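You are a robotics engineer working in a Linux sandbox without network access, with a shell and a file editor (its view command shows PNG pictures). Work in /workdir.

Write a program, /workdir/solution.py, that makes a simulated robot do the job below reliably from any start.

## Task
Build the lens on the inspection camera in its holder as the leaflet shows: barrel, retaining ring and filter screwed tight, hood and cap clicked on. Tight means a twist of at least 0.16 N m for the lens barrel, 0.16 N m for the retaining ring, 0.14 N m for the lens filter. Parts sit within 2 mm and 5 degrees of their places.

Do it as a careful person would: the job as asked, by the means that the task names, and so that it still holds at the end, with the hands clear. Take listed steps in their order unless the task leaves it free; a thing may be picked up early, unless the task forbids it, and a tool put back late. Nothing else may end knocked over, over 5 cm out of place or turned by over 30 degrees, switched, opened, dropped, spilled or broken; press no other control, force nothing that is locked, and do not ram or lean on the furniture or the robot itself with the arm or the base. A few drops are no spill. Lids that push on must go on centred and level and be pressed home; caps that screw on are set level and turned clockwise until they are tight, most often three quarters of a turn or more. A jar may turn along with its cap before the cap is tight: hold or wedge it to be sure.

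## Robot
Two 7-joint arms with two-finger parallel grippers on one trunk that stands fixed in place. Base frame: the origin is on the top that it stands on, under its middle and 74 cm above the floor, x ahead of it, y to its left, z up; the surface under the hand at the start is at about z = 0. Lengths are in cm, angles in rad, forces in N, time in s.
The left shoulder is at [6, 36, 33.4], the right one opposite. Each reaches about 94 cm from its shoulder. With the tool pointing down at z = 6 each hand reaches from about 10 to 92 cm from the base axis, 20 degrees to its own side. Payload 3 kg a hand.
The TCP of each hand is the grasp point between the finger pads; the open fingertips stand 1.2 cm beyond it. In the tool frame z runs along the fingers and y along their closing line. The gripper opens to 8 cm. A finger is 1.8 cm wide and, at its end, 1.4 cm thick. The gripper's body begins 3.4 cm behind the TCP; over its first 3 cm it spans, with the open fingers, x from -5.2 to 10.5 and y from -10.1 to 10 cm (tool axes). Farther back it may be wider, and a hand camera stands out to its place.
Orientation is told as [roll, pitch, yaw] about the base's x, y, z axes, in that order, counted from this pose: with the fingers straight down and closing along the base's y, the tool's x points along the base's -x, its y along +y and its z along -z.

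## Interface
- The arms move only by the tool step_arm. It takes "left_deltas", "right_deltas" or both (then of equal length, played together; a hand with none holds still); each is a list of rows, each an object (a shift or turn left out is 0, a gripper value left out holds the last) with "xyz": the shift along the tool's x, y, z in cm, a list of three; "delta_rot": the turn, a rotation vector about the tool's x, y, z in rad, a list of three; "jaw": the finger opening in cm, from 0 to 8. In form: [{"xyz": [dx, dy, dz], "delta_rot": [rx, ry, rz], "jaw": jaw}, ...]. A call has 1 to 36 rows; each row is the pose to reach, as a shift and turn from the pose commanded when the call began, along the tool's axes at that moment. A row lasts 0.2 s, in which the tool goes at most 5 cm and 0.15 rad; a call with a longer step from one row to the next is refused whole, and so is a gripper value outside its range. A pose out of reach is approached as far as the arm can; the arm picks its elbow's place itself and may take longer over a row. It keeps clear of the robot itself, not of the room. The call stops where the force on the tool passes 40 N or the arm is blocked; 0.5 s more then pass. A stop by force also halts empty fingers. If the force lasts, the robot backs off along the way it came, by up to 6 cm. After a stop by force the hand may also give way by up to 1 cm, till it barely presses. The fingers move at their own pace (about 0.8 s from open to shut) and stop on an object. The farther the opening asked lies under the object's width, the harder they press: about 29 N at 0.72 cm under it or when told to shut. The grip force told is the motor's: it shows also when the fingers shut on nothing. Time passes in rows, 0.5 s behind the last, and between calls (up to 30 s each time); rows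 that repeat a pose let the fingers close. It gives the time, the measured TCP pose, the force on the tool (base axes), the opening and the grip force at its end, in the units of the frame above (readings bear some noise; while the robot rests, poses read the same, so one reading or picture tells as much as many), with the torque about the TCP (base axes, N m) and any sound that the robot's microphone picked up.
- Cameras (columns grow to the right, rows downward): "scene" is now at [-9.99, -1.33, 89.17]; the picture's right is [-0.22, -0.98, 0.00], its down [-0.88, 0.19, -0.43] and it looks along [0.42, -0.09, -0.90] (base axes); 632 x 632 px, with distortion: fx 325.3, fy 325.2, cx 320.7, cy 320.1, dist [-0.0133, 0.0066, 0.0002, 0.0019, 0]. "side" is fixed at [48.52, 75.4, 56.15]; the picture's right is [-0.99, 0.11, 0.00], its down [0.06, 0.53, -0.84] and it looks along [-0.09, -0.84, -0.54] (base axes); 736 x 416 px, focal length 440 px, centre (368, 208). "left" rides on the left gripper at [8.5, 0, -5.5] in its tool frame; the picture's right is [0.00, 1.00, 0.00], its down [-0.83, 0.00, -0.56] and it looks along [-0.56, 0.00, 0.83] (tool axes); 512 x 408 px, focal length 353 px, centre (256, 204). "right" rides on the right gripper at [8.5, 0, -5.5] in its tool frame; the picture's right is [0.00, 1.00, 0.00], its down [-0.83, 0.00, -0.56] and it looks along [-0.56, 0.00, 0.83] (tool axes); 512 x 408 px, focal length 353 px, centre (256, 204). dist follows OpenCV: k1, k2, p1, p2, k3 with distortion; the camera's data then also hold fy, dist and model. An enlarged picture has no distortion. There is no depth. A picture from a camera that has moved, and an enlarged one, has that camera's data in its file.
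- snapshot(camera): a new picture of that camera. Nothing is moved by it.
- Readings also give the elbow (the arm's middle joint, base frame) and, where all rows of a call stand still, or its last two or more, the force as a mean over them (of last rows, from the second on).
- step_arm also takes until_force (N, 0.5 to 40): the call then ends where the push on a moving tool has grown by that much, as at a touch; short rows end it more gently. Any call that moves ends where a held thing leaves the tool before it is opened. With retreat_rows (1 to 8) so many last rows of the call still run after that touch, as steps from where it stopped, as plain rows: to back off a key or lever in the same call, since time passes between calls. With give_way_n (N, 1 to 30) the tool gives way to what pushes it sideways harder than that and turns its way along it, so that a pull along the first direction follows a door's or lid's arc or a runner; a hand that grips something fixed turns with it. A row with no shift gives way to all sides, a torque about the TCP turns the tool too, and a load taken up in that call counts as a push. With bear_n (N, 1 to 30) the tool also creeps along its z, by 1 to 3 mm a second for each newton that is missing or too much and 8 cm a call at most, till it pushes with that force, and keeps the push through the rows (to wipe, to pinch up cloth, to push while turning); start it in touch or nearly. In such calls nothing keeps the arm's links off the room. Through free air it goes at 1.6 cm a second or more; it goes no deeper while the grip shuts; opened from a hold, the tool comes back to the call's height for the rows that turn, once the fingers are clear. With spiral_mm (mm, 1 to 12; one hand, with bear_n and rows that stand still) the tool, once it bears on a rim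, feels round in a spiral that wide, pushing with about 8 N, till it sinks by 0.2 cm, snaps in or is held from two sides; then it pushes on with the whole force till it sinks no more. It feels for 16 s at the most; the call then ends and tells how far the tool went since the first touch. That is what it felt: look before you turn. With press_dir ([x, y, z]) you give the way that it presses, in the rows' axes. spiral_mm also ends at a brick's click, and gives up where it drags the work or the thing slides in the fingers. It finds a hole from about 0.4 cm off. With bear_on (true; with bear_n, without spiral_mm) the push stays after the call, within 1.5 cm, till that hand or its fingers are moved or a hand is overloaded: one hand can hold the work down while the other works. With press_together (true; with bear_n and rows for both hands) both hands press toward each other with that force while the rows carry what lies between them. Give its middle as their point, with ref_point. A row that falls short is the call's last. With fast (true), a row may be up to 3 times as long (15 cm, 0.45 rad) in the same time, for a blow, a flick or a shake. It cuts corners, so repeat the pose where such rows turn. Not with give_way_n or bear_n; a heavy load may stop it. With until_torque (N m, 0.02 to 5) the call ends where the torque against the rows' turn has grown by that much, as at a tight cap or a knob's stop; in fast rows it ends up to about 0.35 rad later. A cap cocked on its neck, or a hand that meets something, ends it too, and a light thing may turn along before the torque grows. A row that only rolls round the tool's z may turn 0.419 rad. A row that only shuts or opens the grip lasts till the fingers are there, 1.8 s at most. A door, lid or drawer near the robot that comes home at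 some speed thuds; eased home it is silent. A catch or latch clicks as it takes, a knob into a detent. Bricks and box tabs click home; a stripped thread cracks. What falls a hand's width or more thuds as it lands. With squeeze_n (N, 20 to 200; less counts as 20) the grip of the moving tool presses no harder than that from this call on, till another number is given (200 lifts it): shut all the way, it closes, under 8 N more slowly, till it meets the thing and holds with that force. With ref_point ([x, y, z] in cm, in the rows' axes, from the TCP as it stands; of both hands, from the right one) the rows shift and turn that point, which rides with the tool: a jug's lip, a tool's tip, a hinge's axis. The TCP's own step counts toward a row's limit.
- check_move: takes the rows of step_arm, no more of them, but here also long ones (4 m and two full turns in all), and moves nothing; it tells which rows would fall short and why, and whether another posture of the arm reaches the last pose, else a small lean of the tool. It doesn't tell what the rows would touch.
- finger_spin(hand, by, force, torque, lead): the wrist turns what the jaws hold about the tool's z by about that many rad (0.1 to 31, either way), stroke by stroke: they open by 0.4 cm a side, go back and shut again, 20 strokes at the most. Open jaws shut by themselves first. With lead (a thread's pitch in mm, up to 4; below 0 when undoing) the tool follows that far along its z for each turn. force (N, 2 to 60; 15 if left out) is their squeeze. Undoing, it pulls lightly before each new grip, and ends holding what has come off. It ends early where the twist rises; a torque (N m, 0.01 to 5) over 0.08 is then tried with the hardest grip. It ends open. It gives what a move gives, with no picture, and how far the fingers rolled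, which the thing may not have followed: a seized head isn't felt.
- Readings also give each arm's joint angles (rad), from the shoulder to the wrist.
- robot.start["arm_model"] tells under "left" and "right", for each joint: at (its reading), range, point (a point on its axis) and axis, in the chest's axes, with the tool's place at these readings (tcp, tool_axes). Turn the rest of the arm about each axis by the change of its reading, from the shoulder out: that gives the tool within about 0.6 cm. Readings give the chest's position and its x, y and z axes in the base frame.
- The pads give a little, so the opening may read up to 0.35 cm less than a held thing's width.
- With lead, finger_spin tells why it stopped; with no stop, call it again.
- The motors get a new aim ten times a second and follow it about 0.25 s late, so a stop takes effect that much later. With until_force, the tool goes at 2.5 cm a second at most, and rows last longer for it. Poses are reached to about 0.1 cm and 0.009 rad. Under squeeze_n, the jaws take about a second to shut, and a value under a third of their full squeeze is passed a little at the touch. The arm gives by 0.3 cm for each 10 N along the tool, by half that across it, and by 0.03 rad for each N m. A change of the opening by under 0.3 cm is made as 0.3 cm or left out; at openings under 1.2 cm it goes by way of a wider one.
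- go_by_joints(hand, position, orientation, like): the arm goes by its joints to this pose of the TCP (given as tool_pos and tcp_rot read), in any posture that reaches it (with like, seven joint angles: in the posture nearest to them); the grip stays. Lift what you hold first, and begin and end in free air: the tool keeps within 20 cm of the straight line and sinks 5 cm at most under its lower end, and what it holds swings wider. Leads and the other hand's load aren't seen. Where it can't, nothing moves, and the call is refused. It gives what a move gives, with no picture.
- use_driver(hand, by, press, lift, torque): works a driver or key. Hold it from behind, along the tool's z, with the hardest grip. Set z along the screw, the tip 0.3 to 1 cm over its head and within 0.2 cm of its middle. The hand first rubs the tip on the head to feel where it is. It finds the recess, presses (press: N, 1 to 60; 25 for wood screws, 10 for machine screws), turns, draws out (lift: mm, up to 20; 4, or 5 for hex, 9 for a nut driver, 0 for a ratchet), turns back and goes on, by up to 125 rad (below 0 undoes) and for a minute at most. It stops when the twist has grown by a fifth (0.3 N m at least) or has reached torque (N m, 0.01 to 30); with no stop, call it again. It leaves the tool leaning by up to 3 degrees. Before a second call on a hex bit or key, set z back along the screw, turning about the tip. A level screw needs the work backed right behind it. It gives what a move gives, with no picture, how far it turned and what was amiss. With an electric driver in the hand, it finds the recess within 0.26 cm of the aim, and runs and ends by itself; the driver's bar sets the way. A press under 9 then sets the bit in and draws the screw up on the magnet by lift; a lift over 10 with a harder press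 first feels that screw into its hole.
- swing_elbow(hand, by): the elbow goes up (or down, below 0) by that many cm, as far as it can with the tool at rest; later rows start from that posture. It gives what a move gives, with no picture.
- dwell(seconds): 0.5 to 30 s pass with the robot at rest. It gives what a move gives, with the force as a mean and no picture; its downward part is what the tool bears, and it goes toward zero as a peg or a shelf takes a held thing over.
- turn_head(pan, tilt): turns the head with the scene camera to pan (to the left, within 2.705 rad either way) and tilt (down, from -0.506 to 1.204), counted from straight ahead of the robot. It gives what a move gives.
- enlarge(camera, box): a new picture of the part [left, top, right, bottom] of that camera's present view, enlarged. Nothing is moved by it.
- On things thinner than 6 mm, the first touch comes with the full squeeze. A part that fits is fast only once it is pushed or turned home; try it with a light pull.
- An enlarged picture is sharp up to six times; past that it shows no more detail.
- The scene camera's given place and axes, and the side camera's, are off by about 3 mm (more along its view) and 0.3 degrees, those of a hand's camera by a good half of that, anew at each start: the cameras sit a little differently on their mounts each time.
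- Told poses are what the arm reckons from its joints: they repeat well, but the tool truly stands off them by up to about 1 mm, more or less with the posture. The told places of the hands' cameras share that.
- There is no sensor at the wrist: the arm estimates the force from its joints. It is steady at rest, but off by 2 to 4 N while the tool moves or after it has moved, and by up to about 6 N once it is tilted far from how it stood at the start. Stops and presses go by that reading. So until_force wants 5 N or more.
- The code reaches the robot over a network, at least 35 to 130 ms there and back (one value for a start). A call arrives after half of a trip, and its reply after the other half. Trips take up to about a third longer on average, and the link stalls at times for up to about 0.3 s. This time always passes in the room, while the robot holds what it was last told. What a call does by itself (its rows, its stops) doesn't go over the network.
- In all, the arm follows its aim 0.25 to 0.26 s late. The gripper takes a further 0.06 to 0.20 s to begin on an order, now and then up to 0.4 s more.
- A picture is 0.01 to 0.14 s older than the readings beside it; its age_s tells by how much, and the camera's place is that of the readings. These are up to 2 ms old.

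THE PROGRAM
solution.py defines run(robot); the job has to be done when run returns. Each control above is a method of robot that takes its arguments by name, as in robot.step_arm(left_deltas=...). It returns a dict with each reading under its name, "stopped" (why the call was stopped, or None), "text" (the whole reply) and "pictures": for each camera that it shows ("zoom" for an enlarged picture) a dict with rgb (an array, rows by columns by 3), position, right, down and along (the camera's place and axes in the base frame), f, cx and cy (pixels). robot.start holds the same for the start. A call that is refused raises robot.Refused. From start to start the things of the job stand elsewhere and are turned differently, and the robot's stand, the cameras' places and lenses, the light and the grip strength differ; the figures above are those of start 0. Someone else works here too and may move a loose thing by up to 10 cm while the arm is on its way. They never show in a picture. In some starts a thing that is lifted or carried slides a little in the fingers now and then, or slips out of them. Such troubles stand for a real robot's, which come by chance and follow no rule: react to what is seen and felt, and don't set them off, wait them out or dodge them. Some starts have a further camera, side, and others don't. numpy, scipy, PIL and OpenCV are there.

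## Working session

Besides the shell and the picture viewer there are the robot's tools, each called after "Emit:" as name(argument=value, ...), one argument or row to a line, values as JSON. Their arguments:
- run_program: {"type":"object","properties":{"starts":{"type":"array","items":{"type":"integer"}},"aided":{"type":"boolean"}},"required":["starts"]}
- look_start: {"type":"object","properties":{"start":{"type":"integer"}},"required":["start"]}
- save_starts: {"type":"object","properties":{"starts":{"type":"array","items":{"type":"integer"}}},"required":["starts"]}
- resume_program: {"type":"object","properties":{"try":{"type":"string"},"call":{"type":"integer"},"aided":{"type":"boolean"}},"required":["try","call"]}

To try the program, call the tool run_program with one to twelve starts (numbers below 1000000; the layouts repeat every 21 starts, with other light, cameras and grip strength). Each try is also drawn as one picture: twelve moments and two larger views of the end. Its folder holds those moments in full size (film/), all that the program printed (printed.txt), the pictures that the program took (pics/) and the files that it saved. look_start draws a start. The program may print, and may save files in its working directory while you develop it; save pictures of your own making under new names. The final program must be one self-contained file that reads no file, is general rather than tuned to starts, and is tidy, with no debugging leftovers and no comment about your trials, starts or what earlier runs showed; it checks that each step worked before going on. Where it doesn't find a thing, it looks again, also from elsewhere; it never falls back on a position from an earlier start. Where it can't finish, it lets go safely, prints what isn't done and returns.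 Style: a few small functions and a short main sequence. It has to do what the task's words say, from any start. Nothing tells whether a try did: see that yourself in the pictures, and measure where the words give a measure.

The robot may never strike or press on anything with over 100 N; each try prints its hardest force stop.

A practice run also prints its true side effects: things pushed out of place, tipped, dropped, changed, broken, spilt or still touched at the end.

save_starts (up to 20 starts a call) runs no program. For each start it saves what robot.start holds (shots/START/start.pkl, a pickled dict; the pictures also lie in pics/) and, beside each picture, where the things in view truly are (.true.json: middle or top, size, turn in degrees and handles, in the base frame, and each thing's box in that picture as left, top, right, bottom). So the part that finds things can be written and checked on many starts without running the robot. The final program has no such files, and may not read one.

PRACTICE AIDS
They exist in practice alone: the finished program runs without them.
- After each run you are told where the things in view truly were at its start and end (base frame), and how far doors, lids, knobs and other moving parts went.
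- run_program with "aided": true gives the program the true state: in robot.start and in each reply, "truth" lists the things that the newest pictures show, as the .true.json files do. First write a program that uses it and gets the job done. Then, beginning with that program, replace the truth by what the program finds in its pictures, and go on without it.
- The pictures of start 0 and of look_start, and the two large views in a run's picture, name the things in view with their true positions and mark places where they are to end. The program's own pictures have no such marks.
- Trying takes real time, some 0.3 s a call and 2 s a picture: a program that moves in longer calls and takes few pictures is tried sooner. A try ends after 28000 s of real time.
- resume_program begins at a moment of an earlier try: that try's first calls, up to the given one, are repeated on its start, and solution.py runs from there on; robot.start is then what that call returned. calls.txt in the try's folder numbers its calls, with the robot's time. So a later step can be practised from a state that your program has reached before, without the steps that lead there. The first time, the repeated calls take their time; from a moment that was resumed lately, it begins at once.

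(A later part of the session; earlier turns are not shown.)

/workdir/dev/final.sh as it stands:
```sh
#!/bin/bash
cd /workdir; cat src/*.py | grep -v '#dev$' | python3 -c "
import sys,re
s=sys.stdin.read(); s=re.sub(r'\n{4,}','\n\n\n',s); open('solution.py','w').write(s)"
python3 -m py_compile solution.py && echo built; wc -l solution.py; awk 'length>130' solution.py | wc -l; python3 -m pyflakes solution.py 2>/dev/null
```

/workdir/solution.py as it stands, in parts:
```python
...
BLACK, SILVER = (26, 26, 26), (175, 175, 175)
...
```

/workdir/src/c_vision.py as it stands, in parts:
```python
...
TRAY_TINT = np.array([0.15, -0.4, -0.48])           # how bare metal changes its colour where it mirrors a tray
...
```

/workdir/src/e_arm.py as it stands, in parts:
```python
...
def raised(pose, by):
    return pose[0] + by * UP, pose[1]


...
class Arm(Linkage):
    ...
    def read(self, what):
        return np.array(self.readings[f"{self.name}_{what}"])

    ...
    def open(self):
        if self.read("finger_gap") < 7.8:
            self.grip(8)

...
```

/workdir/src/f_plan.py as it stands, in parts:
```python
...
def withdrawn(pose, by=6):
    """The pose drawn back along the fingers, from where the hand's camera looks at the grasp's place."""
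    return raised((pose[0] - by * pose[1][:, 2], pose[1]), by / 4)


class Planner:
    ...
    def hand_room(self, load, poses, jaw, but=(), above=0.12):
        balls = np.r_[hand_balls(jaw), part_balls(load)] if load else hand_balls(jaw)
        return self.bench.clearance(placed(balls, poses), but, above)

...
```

```bash
cd /workdir && sed -n 1200,1600p solution.py
```

```text
def ended_tight(stopped):
    """Whether a spin's reason for stopping tells of enough twist."""
    twist = re.search(r"([\d.]+) N m", stopped or "")
    return float(twist[1]) >= TIGHT_ENOUGH if twist else "torque asked" in (stopped or "")


class Job:
    def __init__(self, robot):
        readings = dict(robot.start)
        self.arms = [Arm(robot, name, readings) for name in ("left", "right")]
        self.bench = Bench()
        self.planner = Planner(self.bench, self.arms)
        self.active = self.arms[0]          # only one arm works at a time; the other waits aside
        self.searches = 0                   # how many have left a part unfound

    # -- getting about

    def travel(self, arm, goal, then=()):
        """Goes there if there is a clear way, and on from there; returns whether it did."""
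        if goal is not arm.home:
            self.park(self.arms[arm is self.arms[0]])
            self.active = arm
        jaw = 2 * arm.load.radius if arm.load else 8
        postures = self.planner.hand_room(arm.load, [goal], jaw)[0] > 0 and self.planner.postures(arm, [goal, *then])
        if postures and not any("no clear posture" in arm.objections([pose]) for pose in (goal, *then)):
            for height, posture in itertools.product((5, 1), postures):
                way = self.planner.route(arm, posture, jaw, height)
                if way and arm.swing(way, goal) and not (then and "short" in arm.objections(then)):
                    return True
        return False

    def park(self, *arms):
        for arm in arms or self.by_turns():
            if np.linalg.norm(arm.aim[0] - arm.home[0]) > 1 and not self.travel(arm, arm.home):
                raise Trouble(f"the {arm.name} arm has no way out")

    def by_turns(self):
        return sorted(self.arms, key=lambda arm: arm is not self.active)

    def reach_lens(self, arm, aside, high, low):
        """Goes beside the lens, in a posture from which the TCP can go down its axis between these heights."""
        for twist in np.roll([0, -30, 30, -60, 60, -90, 90], -self.planner.whim):
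            R = arm.facing(arm.mount, deg(twist))
            R = arm.righted(R) if arm.load else R
            over, home = ((np.r_[arm.mount[:2], z], R) for z in (high, low))
            if self.travel(arm, (over[0] - aside * R[:, 0], R), [over, home]):
                return
        raise Trouble("the lens is out of reach")

    # -- finding things

    def tour(self):
        """Yields the hand cameras' pictures from all over the bench, from elsewhere after a search in vain."""
        shift = np.sin(self.searches * np.array([2.4, 1.3, 4.0])) * [3, 5, 2]
        for arm in self.by_turns():
            for x, y, yaw, tilt in VIEWPOINTS + OUTSKIRTS * any(part.astray for part in self.bench.loose()):
                R = tool_axes(arm.side * deg(yaw), deg(tilt))
                if self.travel(arm, (shift + [x, arm.side * y, 38] - R @ CAMERA_PLACE, R)):
                    arm.open()
                    yield arm, arm.picture()

    def locate(self):
        """Finds the loose parts by an enlarged look at every spot; at first the mount too, and later also what has tumbled."""
        bench, looked = self.bench, []
        first = bench.mount.foot is None
        sightings = [(part, replace(part), 0.25) for part in bench.loose() if part.foot is not None]    # for want of a better
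        for part in bench.loose():
            part.astray |= part.foot is None and not first
        for arm, picture in self.tour():
            for spot in find_spots(picture):
                known = any(score > 0.5 and body(seen).distance(spot) < 0.5 for _, seen, score in sightings)
                if not known and bench.in_sight(spot, picture.position) and sum(apart(spot, s) < 2.5 for s in looked) < 2:
                    looked.append(spot)
                    zoom = arm.picture(spot, 7.5)
                    for part in bench.loose() + [bench.mount] * first:
                        sightings += [(part, *guess) for guess in bench.guesses(part, spot, zoom, 4)]
        if first:
            mounts = [(score, seen) for part, seen, score in sightings if part is bench.mount and score > 0.1]
            if not mounts:
                self.searches += 1
                raise Trouble("the camera is not to be seen")
            bench.mount = replace(max(mounts, key=lambda found: found[0])[1], patch=None)
        bench.assign(sightings)
        self.searches += any(part.foot is None for part in bench.loose())

    def calibrate(self, arm):
        """Finds how the hand's camera truly sits, from views of the mount from all round."""
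        mount, views = self.bench.mount, []
        arm.camera_error = np.zeros(6)
        for twist, aside, above in MOUNT_VIEWS:
            R = arm.facing(mount.top, deg(twist))
            if self.travel(arm, (mount.top + above * UP - aside * R[:, 0], R)):
                picture = arm.picture(mount.middle, 4)
                seen, fit = recognise([mount], picture, grid(span(1, 0.1), span(1, 0.1), [0]), rise=0.2, lean=0)
                if fit > 0.15:
                    views.append((picture, seen.top))
        if len(views) < 3:
            raise Trouble("the camera's mount is not to be seen")
        arm.camera_error, arm.mount = camera_fit(views, mount.top)
        mount.foot = arm.mount - mount.height * UP

    def survey(self):
        self.park()
        self.bench.learn([picture for _, picture in self.tour()])
        self.bench.mount = replace(MOUNT)
        self.locate()
        for arm in self.by_turns():
            self.calibrate(arm)

    # -- handling a part

    def inspect(self, arm, part, pose):
        """Measures a loose part from close by; returns the pose of the grasp moved along with it."""
        picture = arm.picture(part.middle, max(part.radius, part.height / 2) + 2)
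        lying = abs(part.axis[2]) < 0.7
        guesses = [part.turned(turn(yaw * UP) @ part.axis) for yaw in span(0.15 * lying, 0.05)]
        seen, fit = recognise(guesses, picture, grid(span(1, 0.1), span(1, 0.1), [0]), part, lean=0.01 + 0.02 * lying)
        if not self.bench.is_propped(part):
            seen = self.bench.at_rest(seen)
        if part.astray:
            fits = [(seen, fit * 0.8 ** self.bench.is_propped(part)), *self.bench.guesses(part, part.middle, picture, 1.5)]
            seen, fit = max(fits, key=lambda found: found[1] + sum(likeness(found[0], view, **LOOSELY) for view in part.views))
            seen, part.views = right_way_round(seen, picture), (*part.views[-2:], picture)
        fit = max(fit, likeness(seen, picture, rise=0.3))   # its distance may be a little off
        swung, alike = turn(np.cross(part.axis, seen.axis) * UP), part.axis @ seen.axis > math.cos(deg(15))
        pose = seen.middle + swung @ (pose[0] - part.middle), swung @ pose[1]
        if fit < 0.28:
            self.bench.lose(part)
            raise Trouble(f"the {part.name} is not where it was")
        part.move_to(seen)
        if not alike:
            raise Trouble(f"the {part.name} lies otherwise than it seemed")
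        return pose

    def take(self, part):
        """Lifts the part; returns the arm and how awkward its grasp is."""
        for arm, pose, jaw, awkward in self.planner.picks(part, self.arms, self.active)[:150]:
            if self.travel(arm, withdrawn(pose), [raised(pose, 3), pose]):
                break
        else:
            if self.planner.whim % 3 == 2:
                self.bench.lose(part)
                self.searches += 1
            raise Trouble(f"the {part.name} is out of reach")
        arm.open()
        pose = self.inspect(arm, part, pose)
        above = part.middle[2] + part.depth + 2.8 - pose[0][2]
        arm.go([raised(pose, above)], jaw=jaw)
        pose = self.inspect(arm, part, pose)
        arm.follow([raised(pose, above), pose], step=0.6, until_force=10)
        seen = replace(part)
        part.move_to(None)
        if np.linalg.norm(arm.pose()[0] - pose[0]) > 0.45:
            raise Trouble(f"something bars the way to the {part.name}")
        arm.grasp(seen)
        arm.rise(2.5)
        return arm, awkward

    def examine(self, arm):
        """Measures how the load sits in the fingers, in which it may have slid."""
        if not arm.holds():
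            raise Trouble(f"the {arm.load.name} has slipped out")
        part, (p, R) = arm.carried(), arm.pose()
        picture = arm.picture(part.middle, max(part.radius, part.height / 2) + 1.7)
        seen, fit = recognise([part], picture, grid(span(0.3, 0.1), span(0.1, 0.1), [0]) @ R.T, part, lean=0.03)
        guesses = [part.swung(R[:, 1] * lean, p) for lean in span(0.5, 0.1)]
        free = recognise(guesses, picture, grid(span(1.2, 0.1), [0], span(1.2, 0.1)) @ R.T, **LOOSELY)
        slid, better = best_of(polish(*free, picture), polish(seen, fit, picture))
        doubt = fit * np.linalg.norm(slid.axis - part.axis) + 0.08 * np.linalg.norm(slid.foot - part.foot)
        if better > 1.25 * fit + doubt:                     # the greater the change, the plainer it has to show
            seen, fit = slid, better
        if not part.tall and seen.axis @ part.axis > math.cos(deg(3.5)):    # a picture does not tell so slight a lean
            seen, _ = refine(seen.turned(part.axis), picture, lean=0)
        if fit > 0.2:
            arm.hold(seen)

    def put_down(self, arm):
        """Sets the load down at a free place."""
        part = self.bench.named(arm.load.name)
        self.examine(arm)
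        for rest, pose in itertools.islice(self.planner.rests(arm), 20):
            if self.travel(arm, raised(pose, 2), [pose, withdrawn(pose)]):
                break
        else:                                               # with no way from here, it goes straight down
            rest = self.bench.at_rest(arm.carried())
            pose = arm.bringing(rest.foot, arm.aim[1])
            if self.planner.hand_room(arm.load, [raised(pose, by) for by in (0.5, 2, 4)], part.jaw).min() < -0.1:
                raise Trouble(f"there is no room to set the {part.name} down")
        axis = pose[1] @ arm.load.axis
        self.examine(arm)
        if pose[1] @ arm.load.axis @ axis < math.cos(deg(15)):
            raise Trouble(f"the {part.name} has turned in the fingers")
        pose, fall = setting(arm, self.bench.floor(rest.middle), arm.righted(pose[1], axis))
        arm.go([raised(pose, 1)], step=0.5, until_force=12)
        arm.follow([raised(pose, -0.15 * (fall == 0))], step=0.15, until_force=6)
        if arm.pose()[0][2] > pose[0][2] + 0.7:
            raise Trouble(f"something is in the way of the {part.name}")
        part.move_to(rest)
        arm.release(part.jaw)
        arm.go([withdrawn(arm.aim)], step=1.5)

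    def fetch(self, part):
        """Takes the part standing and from above, setting it down on the way if that needs a new grasp."""
        for _ in range(4):
            arm, awkward = self.take(part)
            if not awkward:
                return arm
            self.put_down(arm)
        raise Trouble(f"the {part.name} cannot be taken from above")

    def make_room(self, part):
        """Moves what the lens would bar once it is taller, and what bars the way to this part."""
        others = [other for other in self.bench.loose() if other is not part and other.foot is not None]
        for other in others:
            if self.bench.near_lens(other, 16) and self.planner.will_be_barred(other):
                self.put_down(self.take(other)[0])
        for other in sorted(others, key=lambda other: apart(other.middle, part.middle)):
            if apart(other.middle, part.middle) < 10 and not self.planner.within_reach(part) and self.planner.within_reach(other):
                self.put_down(self.take(other)[0])

    # -- building

    def in_place(self, arm, part, proud=0.0):
        """The part as it would sit on the lens."""
        among = [other for other in self.bench.built if other is not part]
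        return replace(part, foot=np.r_[arm.mount[:2], part.seat + proud], axis=UP, patch=None, among=among)

    def find_entry(self, arm):
        """The middle of the lens's front."""
        front = self.bench.front()
        expected = self.in_place(arm, front)
        picture = arm.picture(expected.top, front.radius + 1)
        seen, fit = recognise([expected], picture, grid(span(0.5, 0.05), span(0.5, 0.05), [0]), expected, rise=0, lean=0.004)
        if fit < 0.15:
            if self.planner.whim and front.joint == "set" and front is not self.bench.mount:
                self.bench.built.pop().move_to(None)        # not seen again: it may have been knocked off
            raise Trouble(f"the {front.name} is not to be seen on the lens")
        return np.r_[(seen.top + np.clip(expected.top - seen.top, -0.03, 0.03))[:2], self.bench.lens_height()]

    def insert(self, arm, part):
        """Lowers the load onto the lens till it sits or the palm is down, and lets go of it."""
        below = arm.load.foot[2]
        self.reach_lens(arm, 5, self.bench.lens_height() + 1.5 + below, part.seat + below)
        self.examine(arm)
        if arm.load.foot[2] - TIP > part.shoulder - 0.2:
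            raise Trouble(f"the {part.name} has slid in the fingers")
        entry = self.find_entry(arm)
        start = arm.bringing(entry + 0.25 * UP, arm.righted(arm.aim[1]))
        arm.go([raised(start, 1.2), start], step=1, until_force=12)
        arm.home_in(start)
        lowest = max(part.seat - 0.2, entry[2] + 0.4 - PALM - arm.load.foot[2])
        deep_enough = max(lowest, part.seat) + 0.65 * min(entry[2] - part.seat, 0.9)
        for force in (7, 9, 11):
            arm.follow([raised(arm.aim, lowest - arm.carried().foot[2])], step=0.15, until_force=force)
            if arm.carried().foot[2] < deep_enough or not arm.holds(fully=True):
                part.move_to(part.at(np.r_[entry[:2], part.seat]))
                return arm.release(part.jaw)
        raise Trouble(f"the {part.name} does not go in")

    def surround(self, arm, part):
        """Sets the open fingers upright round the part on the lens, as far down as the palm allows."""
        z = max(part.seat + PROUD[part.joint] / 2 + part.grip + TIP, self.bench.lens_height() + 0.4 - PALM)
        if apart(arm.aim[0], part.foot) > 1.5:
            self.reach_lens(arm, 0, max(self.bench.lens_height(), part.top[2]) + 4, z)
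        arm.go([(np.r_[part.foot[:2], z], tool_axes(yaw_of(arm.aim[1])))], step=1, jaw=part.jaw, until_force=12)

    def look_at_seat(self, arm, part):
        """The part as it is seen on the lens, or None, and whether that is in its place."""
        needed = 0.52 if part.ends_alike and self.planner.whim < 2 else 0.28    # the bare barrel looks a little like a ring
        expected, best = self.in_place(arm, part, PROUD[part.joint]), (None, needed)
        for rise in (0, 2, 3):
            if rise:
                arm.rise(rise, jaw=8)
            picture = arm.picture(expected.middle, max(part.radius, part.height / 2) + 1.5)
            shifts = grid(span(0.3, 0.1), span(0.3, 0.1), np.arange(0, 1.5, 0.1))
            seen, fit = recognise([expected], picture, shifts, expected, rise=0.1, lean=0.04)
            off = seen.middle - expected.middle
            if fit > needed and off[2] < 0.25 and np.linalg.norm(off) < 0.55 and seen.axis[2] > math.cos(deg(6)):
                return seen, True
            best = best_of(best, (seen, fit))
        return best[0], False

    def screw(self, arm, part):
        """Turns the part clockwise till it is tight, and right off again if it jams early or never bites."""
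        rolled = 0
        for torque in (TIGHT, TIGHT, TIGHT, TIGHT_ENOUGH, TIGHT_ENOUGH):
            self.surround(arm, part)
            reply = arm.spin(by=13, torque=torque, lead=PITCH)
            rolled += reply["fingers rolled"]
            if ended_tight(reply["stopped"]):
                if rolled > 9:
                    return
                break
        for _ in range(4):
            if part.engaged:
                self.surround(arm, part)
                part.engaged = " off" not in (arm.spin(by=-13, lead=-PITCH)["stopped"] or "")
        arm.grip(part.jaw)
        raise Trouble(f"the {part.name} does not screw on")

    def click(self, arm, part):
        """Presses the part with the fingertips on its rim till it snaps."""
        for force, swing in ((28, 0), (36, 1), (36, -2)):
            arm.go([(part.top + (TIP + 0.7) * UP, arm.aim[1])], step=1)
            arm.go([(arm.aim[0], turn(swing * UP) @ arm.aim[1])], jaw=part.width - 1.5)
            arm.grip(part.width - 1.5)
            arm.follow([raised(arm.aim, -2.2)], step=0.08, until_force=force)
            arm.follow([(part.top + (TIP + 0.7) * UP, arm.aim[1])], step=0.5)
            if arm.snapped:
                return
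        arm.grip(part.jaw)
        raise Trouble(f"the {part.name} does not click on")

    def take_off(self, arm, part, seen):
        """Takes hold of a part that sits badly on the lens, if it is there at all."""
        if seen:
            arm.grip(part.jaw)
            self.surround(arm, part)
        part.move_to(None)
        if seen:
            arm.grasp(seen)

    def build_next(self):
        """Builds the next part in. One that is nowhere on the bench may have dropped onto the lens."""
        part = self.bench.loose()[0]
        if part.foot is None:
            self.locate()
        if part.foot is None:
            part.move_to(self.in_place(self.active, part))
        if not self.bench.near_lens(part, 1):
            self.make_room(part)
            self.insert(self.fetch(part), part)
        arm = self.active
        self.surround(arm, part)
        seen, sits = self.look_at_seat(arm, part)
        if not (sits or part.engaged or arm.snapped):
            self.take_off(arm, part, seen)
            raise Trouble(f"the {part.name} did not go home")
        if part.joint != "set":
            part.engaged = True
            (self.screw if part.joint == "screw" else self.click)(arm, part)
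        self.bench.built.append(part)
        arm.snapped = False

    # -- after each step

    def clear_off(self):
        """Lifts the working hand clear of the lens or the bench, and empties it."""
        arm, bench = self.active, self.bench
        at_lens = bench.mount.foot is not None and apart(arm.aim[0], bench.mount.foot) < 4
        if arm.load and not arm.holds(fully=at_lens):       # there the fingers may have shut on the barrel
            part = bench.named(arm.load.name)
            part.move_to(self.in_place(arm, part) if bench.near_lens(arm.carried(), 0.5) else None)
            arm.load = None
        if not arm.load and arm.read("grasp_force") > 5:
            arm.grip(min(arm.read("finger_gap") + 1.2, 8))
        lowest = min(arm.aim[0][2] - TIP, arm.carried().lowest if arm.load else math.inf)
        free = max(part.top[2] for part in (bench.mount, *bench.parts) if bench.near_lens(part, 1)) + 2.3 if at_lens else 4.5
        if lowest < free - 0.3:
            arm.follow([raised(arm.aim, free - lowest)], step=1.5)
        if arm.load:
            self.put_down(arm)

    def persist(self, step):
        """Tries a step till it works, unless the arms keep meeting things."""
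        for self.planner.whim in range(TRIES):
            try:
                self.clear_off()
                return step()
            except (Trouble, ValueError) as trouble:        # a fit to a useless picture ends in the latter
                reason = str(trouble)
            if sum(arm.knocks for arm in self.arms) > 2:
                break
        raise Trouble(reason)

    def let_go(self):
        """Lowers what the hand still holds till it touches, and leaves it there."""
        arm = self.active
        if arm.load:
            arm.follow([raised(arm.aim, -arm.carried().lowest)], step=0.3, until_force=6)
            arm.release(arm.load.jaw)
            arm.go([withdrawn(arm.aim)], step=1, until_force=12)

    def give_up(self):
        for step in (self.clear_off, self.let_go, self.park):
            with suppress(Trouble, ValueError):
                step()


def run(robot):
    job = Job(robot)
    try:
        job.persist(job.survey)
        while job.bench.loose():
            job.persist(job.build_next)
        job.persist(job.park)
    except Trouble as trouble:
        job.give_up()
        print(f"Stopped, as {trouble}. Not built in: {', '.join(part.name for part in job.bench.loose()) or 'nothing'}.")
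```

```bash
cd /workdir && awk 'length>130 {print FILENAME": "FNR": "length": "$0}' src/*.py | grep -v '#dev$'; grep -n '#dev' src/*.py; cat dev/mk.sh; ls runs | tail -8
```

```text
src/c_vision.py: 158: 137:             change = mirror * TRAY_TINT * colour * share.clip(0) if colour == SILVER else 0.12 * (max(colour) - np.array(colour)) * share
src/e_arm.py: 19: 131:     boxes = [(x, y, z, 0.45) for x, front in ((-4.95, -5), (7, -5.8), (10.1, -5.9)) for y in (-1.8, 0, 1.8) for z in (front, -9.3)]
src/f_plan.py: 199: 140:                 rooms = (self.hand_room(load, [raised(pose, by), withdrawn(pose)], part.jaw) for load, by in ((None, 0.1), (arm.load, 0.6)))
src/e_arm.py:227:                log("  refused", p, legs[0])  #dev
src/e_arm.py:260:        before = self.aim  #dev
src/e_arm.py:263:        log("  spin", reply["fingers rolled"], reply["strokes"], "gap", self.read("finger_gap"), self.pose()[0] - before[0], self.read("tcp_rot")[:2] * 100)  #dev
src/e_arm.py:275:        log("  gap", self.read("finger_gap"), self.read("grasp_force"))  #dev
src/g_job.py:25:    log("camera", fit.x[:3], fit.x[3:6] * 1000, fit.x[6:], (fit.fun[6:].reshape(-1, 3) * [0.15, 0.15, 1]).ravel())  #dev
src/g_job.py:89:                else: log("no way to viewpoint", arm.name, x, y, yaw, tilt)  #dev
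src/g_job.py:114:        log("located", len(looked), [p.name for p in bench.loose() if p.foot is None], [(p.name, p.middle, p.axis, round(max(s for q, _, s in sightings if q is p), 2)) for p in bench.loose() if p.astray and p.foot is not None])  #dev
src/g_job.py:125:                note(picture, seen, "mount", fit)  #dev
src/g_job.py:156:        note(picture, seen, "inspect", fit, seen.foot - part.foot, seen.axis)  #dev
src/g_job.py:177:        log("take", part.name, arm.name, "twist", arm.twist(*pose), "z", pose[1][:, 2], "jaw", jaw, "awkward", awkward, pose[0])  #dev
src/g_job.py:184:        log("  down", arm.pose()[0] - pose[0])  #dev
src/g_job.py:203:        note(picture, seen, "held", fit, R.T @ (seen.foot - part.foot), np.degrees(R.T @ (seen.axis - part.axis)), "| free", better, R.T @ (slid.foot - part.foot), np.degrees(R.T @ (slid.axis - part.axis)), "gap", arm.read("finger_gap"))  #dev
src/g_job.py:229:        log("put down", arm.twist(*pose), pose[1][:, 2], pose[0], "axis", axis, "fall", fall)  #dev
src/g_job.py:232:        log("  set", arm.pose()[0] - pose[0])  #dev
src/g_job.py:271:        note(picture, seen, "top", fit, seen.top - expected.top)  #dev
src/g_job.py:293:            log("  lowered", arm.carried().foot - [*entry[:2], part.seat], arm.read("ft_force"), "gap", arm.read("finger_gap"))  #dev
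src/g_job.py:316:            note(picture, seen, "seat", fit, seen.foot - expected.foot, np.degrees(seen.axis[:2]))  #dev
src/g_job.py:348:            log("  press", arm.pose()[0] - part.top - TIP * UP, arm.read("ft_force"), arm.snapped)  #dev
src/g_job.py:413:                log("TROUBLE", self.active.robot.n, repr(trouble), *([] if isinstance(trouble, Trouble) else [__import__('traceback').format_exc()]))  #dev
#!/bin/bash
cd /workdir; cat src/*.py dev/devhead.py dev/${1:-r1}.py > solution.py; python3 -m py_compile solution.py && echo built
046_start41
047_start43
047_start48
047_start52
047_start55
047_start58
047_start61
048_start40
```

```bash
cd /workdir && cp -r src old/src_v11 && python3 - <<'EOF'
import re
def sub(path, a, b):
    s=open(path).read()
    assert s.count(a)==1,(path,a,s.count(a))
    open(path,'w').write(s.replace(a,b))
sub('src/c_vision.py',
"""            change = mirror * TRAY_TINT * colour * share.clip(0) if colour == SILVER else 0.12 * (max(colour) - np.array(colour)) * share
""",
"""            tinted, paler = mirror * TRAY_TINT * colour * share.clip(0), 0.12 * (max(colour) - np.array(colour)) * share
            change = tinted if colour == SILVER else paler
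""")
sub('src/e_arm.py',
"""    boxes = [(x, y, z, 0.45) for x, front in ((-4.95, -5), (7, -5.8), (10.1, -5.9)) for y in (-1.8, 0, 1.8) for z in (front, -9.3)]
""",
"""    boxes = [(x, y, z, 0.45) for x, front in ((-4.95, -5), (7, -5.8), (10.1, -5.9))
             for y in (-1.8, 0, 1.8) for z in (front, -9.3)]
""")
sub('src/f_plan.py',
"""                rooms = (self.hand_room(load, [raised(pose, by), withdrawn(pose)], part.jaw) for load, by in ((None, 0.1), (arm.load, 0.6)))
""",
"""                rooms = (self.hand_room(load, [raised(pose, by), withdrawn(pose)], part.jaw)
                         for load, by in ((None, 0.1), (arm.load, 0.6)))
""")
sub('src/g_job.py','''part.engaged = " off" not in''','''part.engaged = "come off" not in''')
EOF
grep -rn "come off" runs/048_start40/*.txt | head -3; dev/final.sh; cp solution.py old/final_v2.py; cat dev/devhead.py; grep -n "open(\|log(\|note(" solution.py
```

```text
runs/048_start40/log.txt:30:   ! 505 finger_spin it has come off its thread and is still held
runs/048_start40/log.txt:32:FAULT undo it has come off its thread and is still held | ['fingers rolled: -6.283', 'strokes: 3', 'stopped: it has come off its thread and is still held']
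runs/048_start40/log.txt:103:   ! 681 finger_spin it has come off its thread and is still held
built
1601 solution.py
0


import pickle, time, os
np.set_printoptions(precision=2, suppress=True, linewidth=200)
LOG = open('log.txt', 'w')
def log(*a):
    a = [round(float(v), 2) if isinstance(v, (float, np.floating)) else v for v in a]
    print(*a, file=LOG, flush=True)
    if a[0] in ('TROUBLE', 'located', 'put down', 'FAULT'): print(*a, flush=True)
def plain(p): return {k: getattr(p, k) for k in ('position', 'axes', 'f', 'centre', 'rgb')}
NOTES = []; TRUTH = [{}]
def note(picture, seen, what, *a):
    log(f"  [{len(NOTES)}]", what, seen.name, *a, *(["| true", t['centre'][:2], t['foot_top_z'], t['tilt'], "seen", seen.middle[:2], seen.foot[2]] if (t := TRUTH[0].get(seen.name)) else []))
    d = plain(picture); d['rgb'] = cv2.imencode('.png', d['rgb'])[1]
    NOTES.append((what, seen.name, seen.foot, seen.axis, [(p.name, p.foot) for p in seen.among], d, a[0]))
class Counted:
    def __init__(s, robot): s.r = robot; s.start = robot.start; s.n = 0; s.last = {}; s.clock = 0
    def __getattr__(s, k):
        f = getattr(s.r, k)
        if not callable(f) or k == 'Refused': return f
        def g(**a):
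            r = f(**a); s.n += 1
            for line_ in r['text'].split('\n'):
                if any(w in line_.lower() for w in ('sound', 'heard', 'click', 'thud', 'crack')): log('   ~', s.n, line_[:200])
            if r.get('stopped'): log('   !', s.n, k, r["stopped"].replace("; the commanded pose now lies on the row's line, as far along as the tool got", "").replace("the force on the tool changed by as much as was asked", "touch")[:200])
            if k == 'enlarge' and 'truth' in r: s.truth = {t['name']: t for t in r['truth']}; TRUTH[0] = s.truth
            s.last = r; s.clock = r.get('clock', s.clock); return r
        return g
def save_state(job, robot, tag):
    b = job.bench
    st = dict(n=robot.n, model=robot.start['arm_model'], chest=robot.start['chest position'], parts=[(p.foot, p.axis) for p in b.parts], mount=b.mount.foot, built=len(b.built),
              trays=[(t.middle, t.axes, t.half, t.rounding) for t in b.trays], leaflet=[(t.middle, t.axes, t.half, t.rounding) for t in b.leaflet], limits=b.limits,
              arms=[(a.camera_error, a.mount, a.offsets, a.aim, a.load and (a.load.name, a.load.foot, a.load.axis)) for a in job.arms], readings={k: v for k, v in job.arms[0].readings.items() if k.startswith(('left_', 'right_'))},
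              active=job.active and job.active.name)
    pickle.dump(st, open(f'state_{tag}.pkl', 'wb')); log('STATE', tag, 'call', robot.n, 'clock', robot.clock)
def load_state(robot, f):
    st = pickle.load(open(f, 'rb')); robot.n = st['n']
    robot.start = {'arm_model': st['model'], 'chest position': st['chest'], **st['readings'], **{k: v for k, v in robot.start.items() if k.startswith(('left_', 'right_'))}}
    job = Job(robot); b = job.bench
    for p, (f_, a) in zip(b.parts, st['parts']): p.foot, p.axis = f_, a
    b.mount.foot, b.mount.axis, b.mount.patch = st['mount'], UP, None; b.built = b.parts[:st['built']]; b.trays = [Block(*t) for t in st['trays']]; b.leaflet = [Block(*t) for t in st['leaflet']]; b.limits = st['limits']
    for a, (e, m, o, aim, load) in zip(job.arms, st['arms']):
        a.camera_error, a.mount, a.offsets, a.aim = e, m, o, aim
        if load: a.load = [p for p in b.parts if p.name == load[0]][0].at(*load[1:])
        if a.name == st['active']: job.active = a
    return job
222:        return cv2.GaussianBlur(np.log(self.rgb.astype(np.float32) + 25), (0, 0), 0.7)
351:            shades = np.log(np.clip(gain * (colour + change), 0, 255) + 25)
926:    def open(self):
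1261:                    arm.open()
1347:        arm.open()
```

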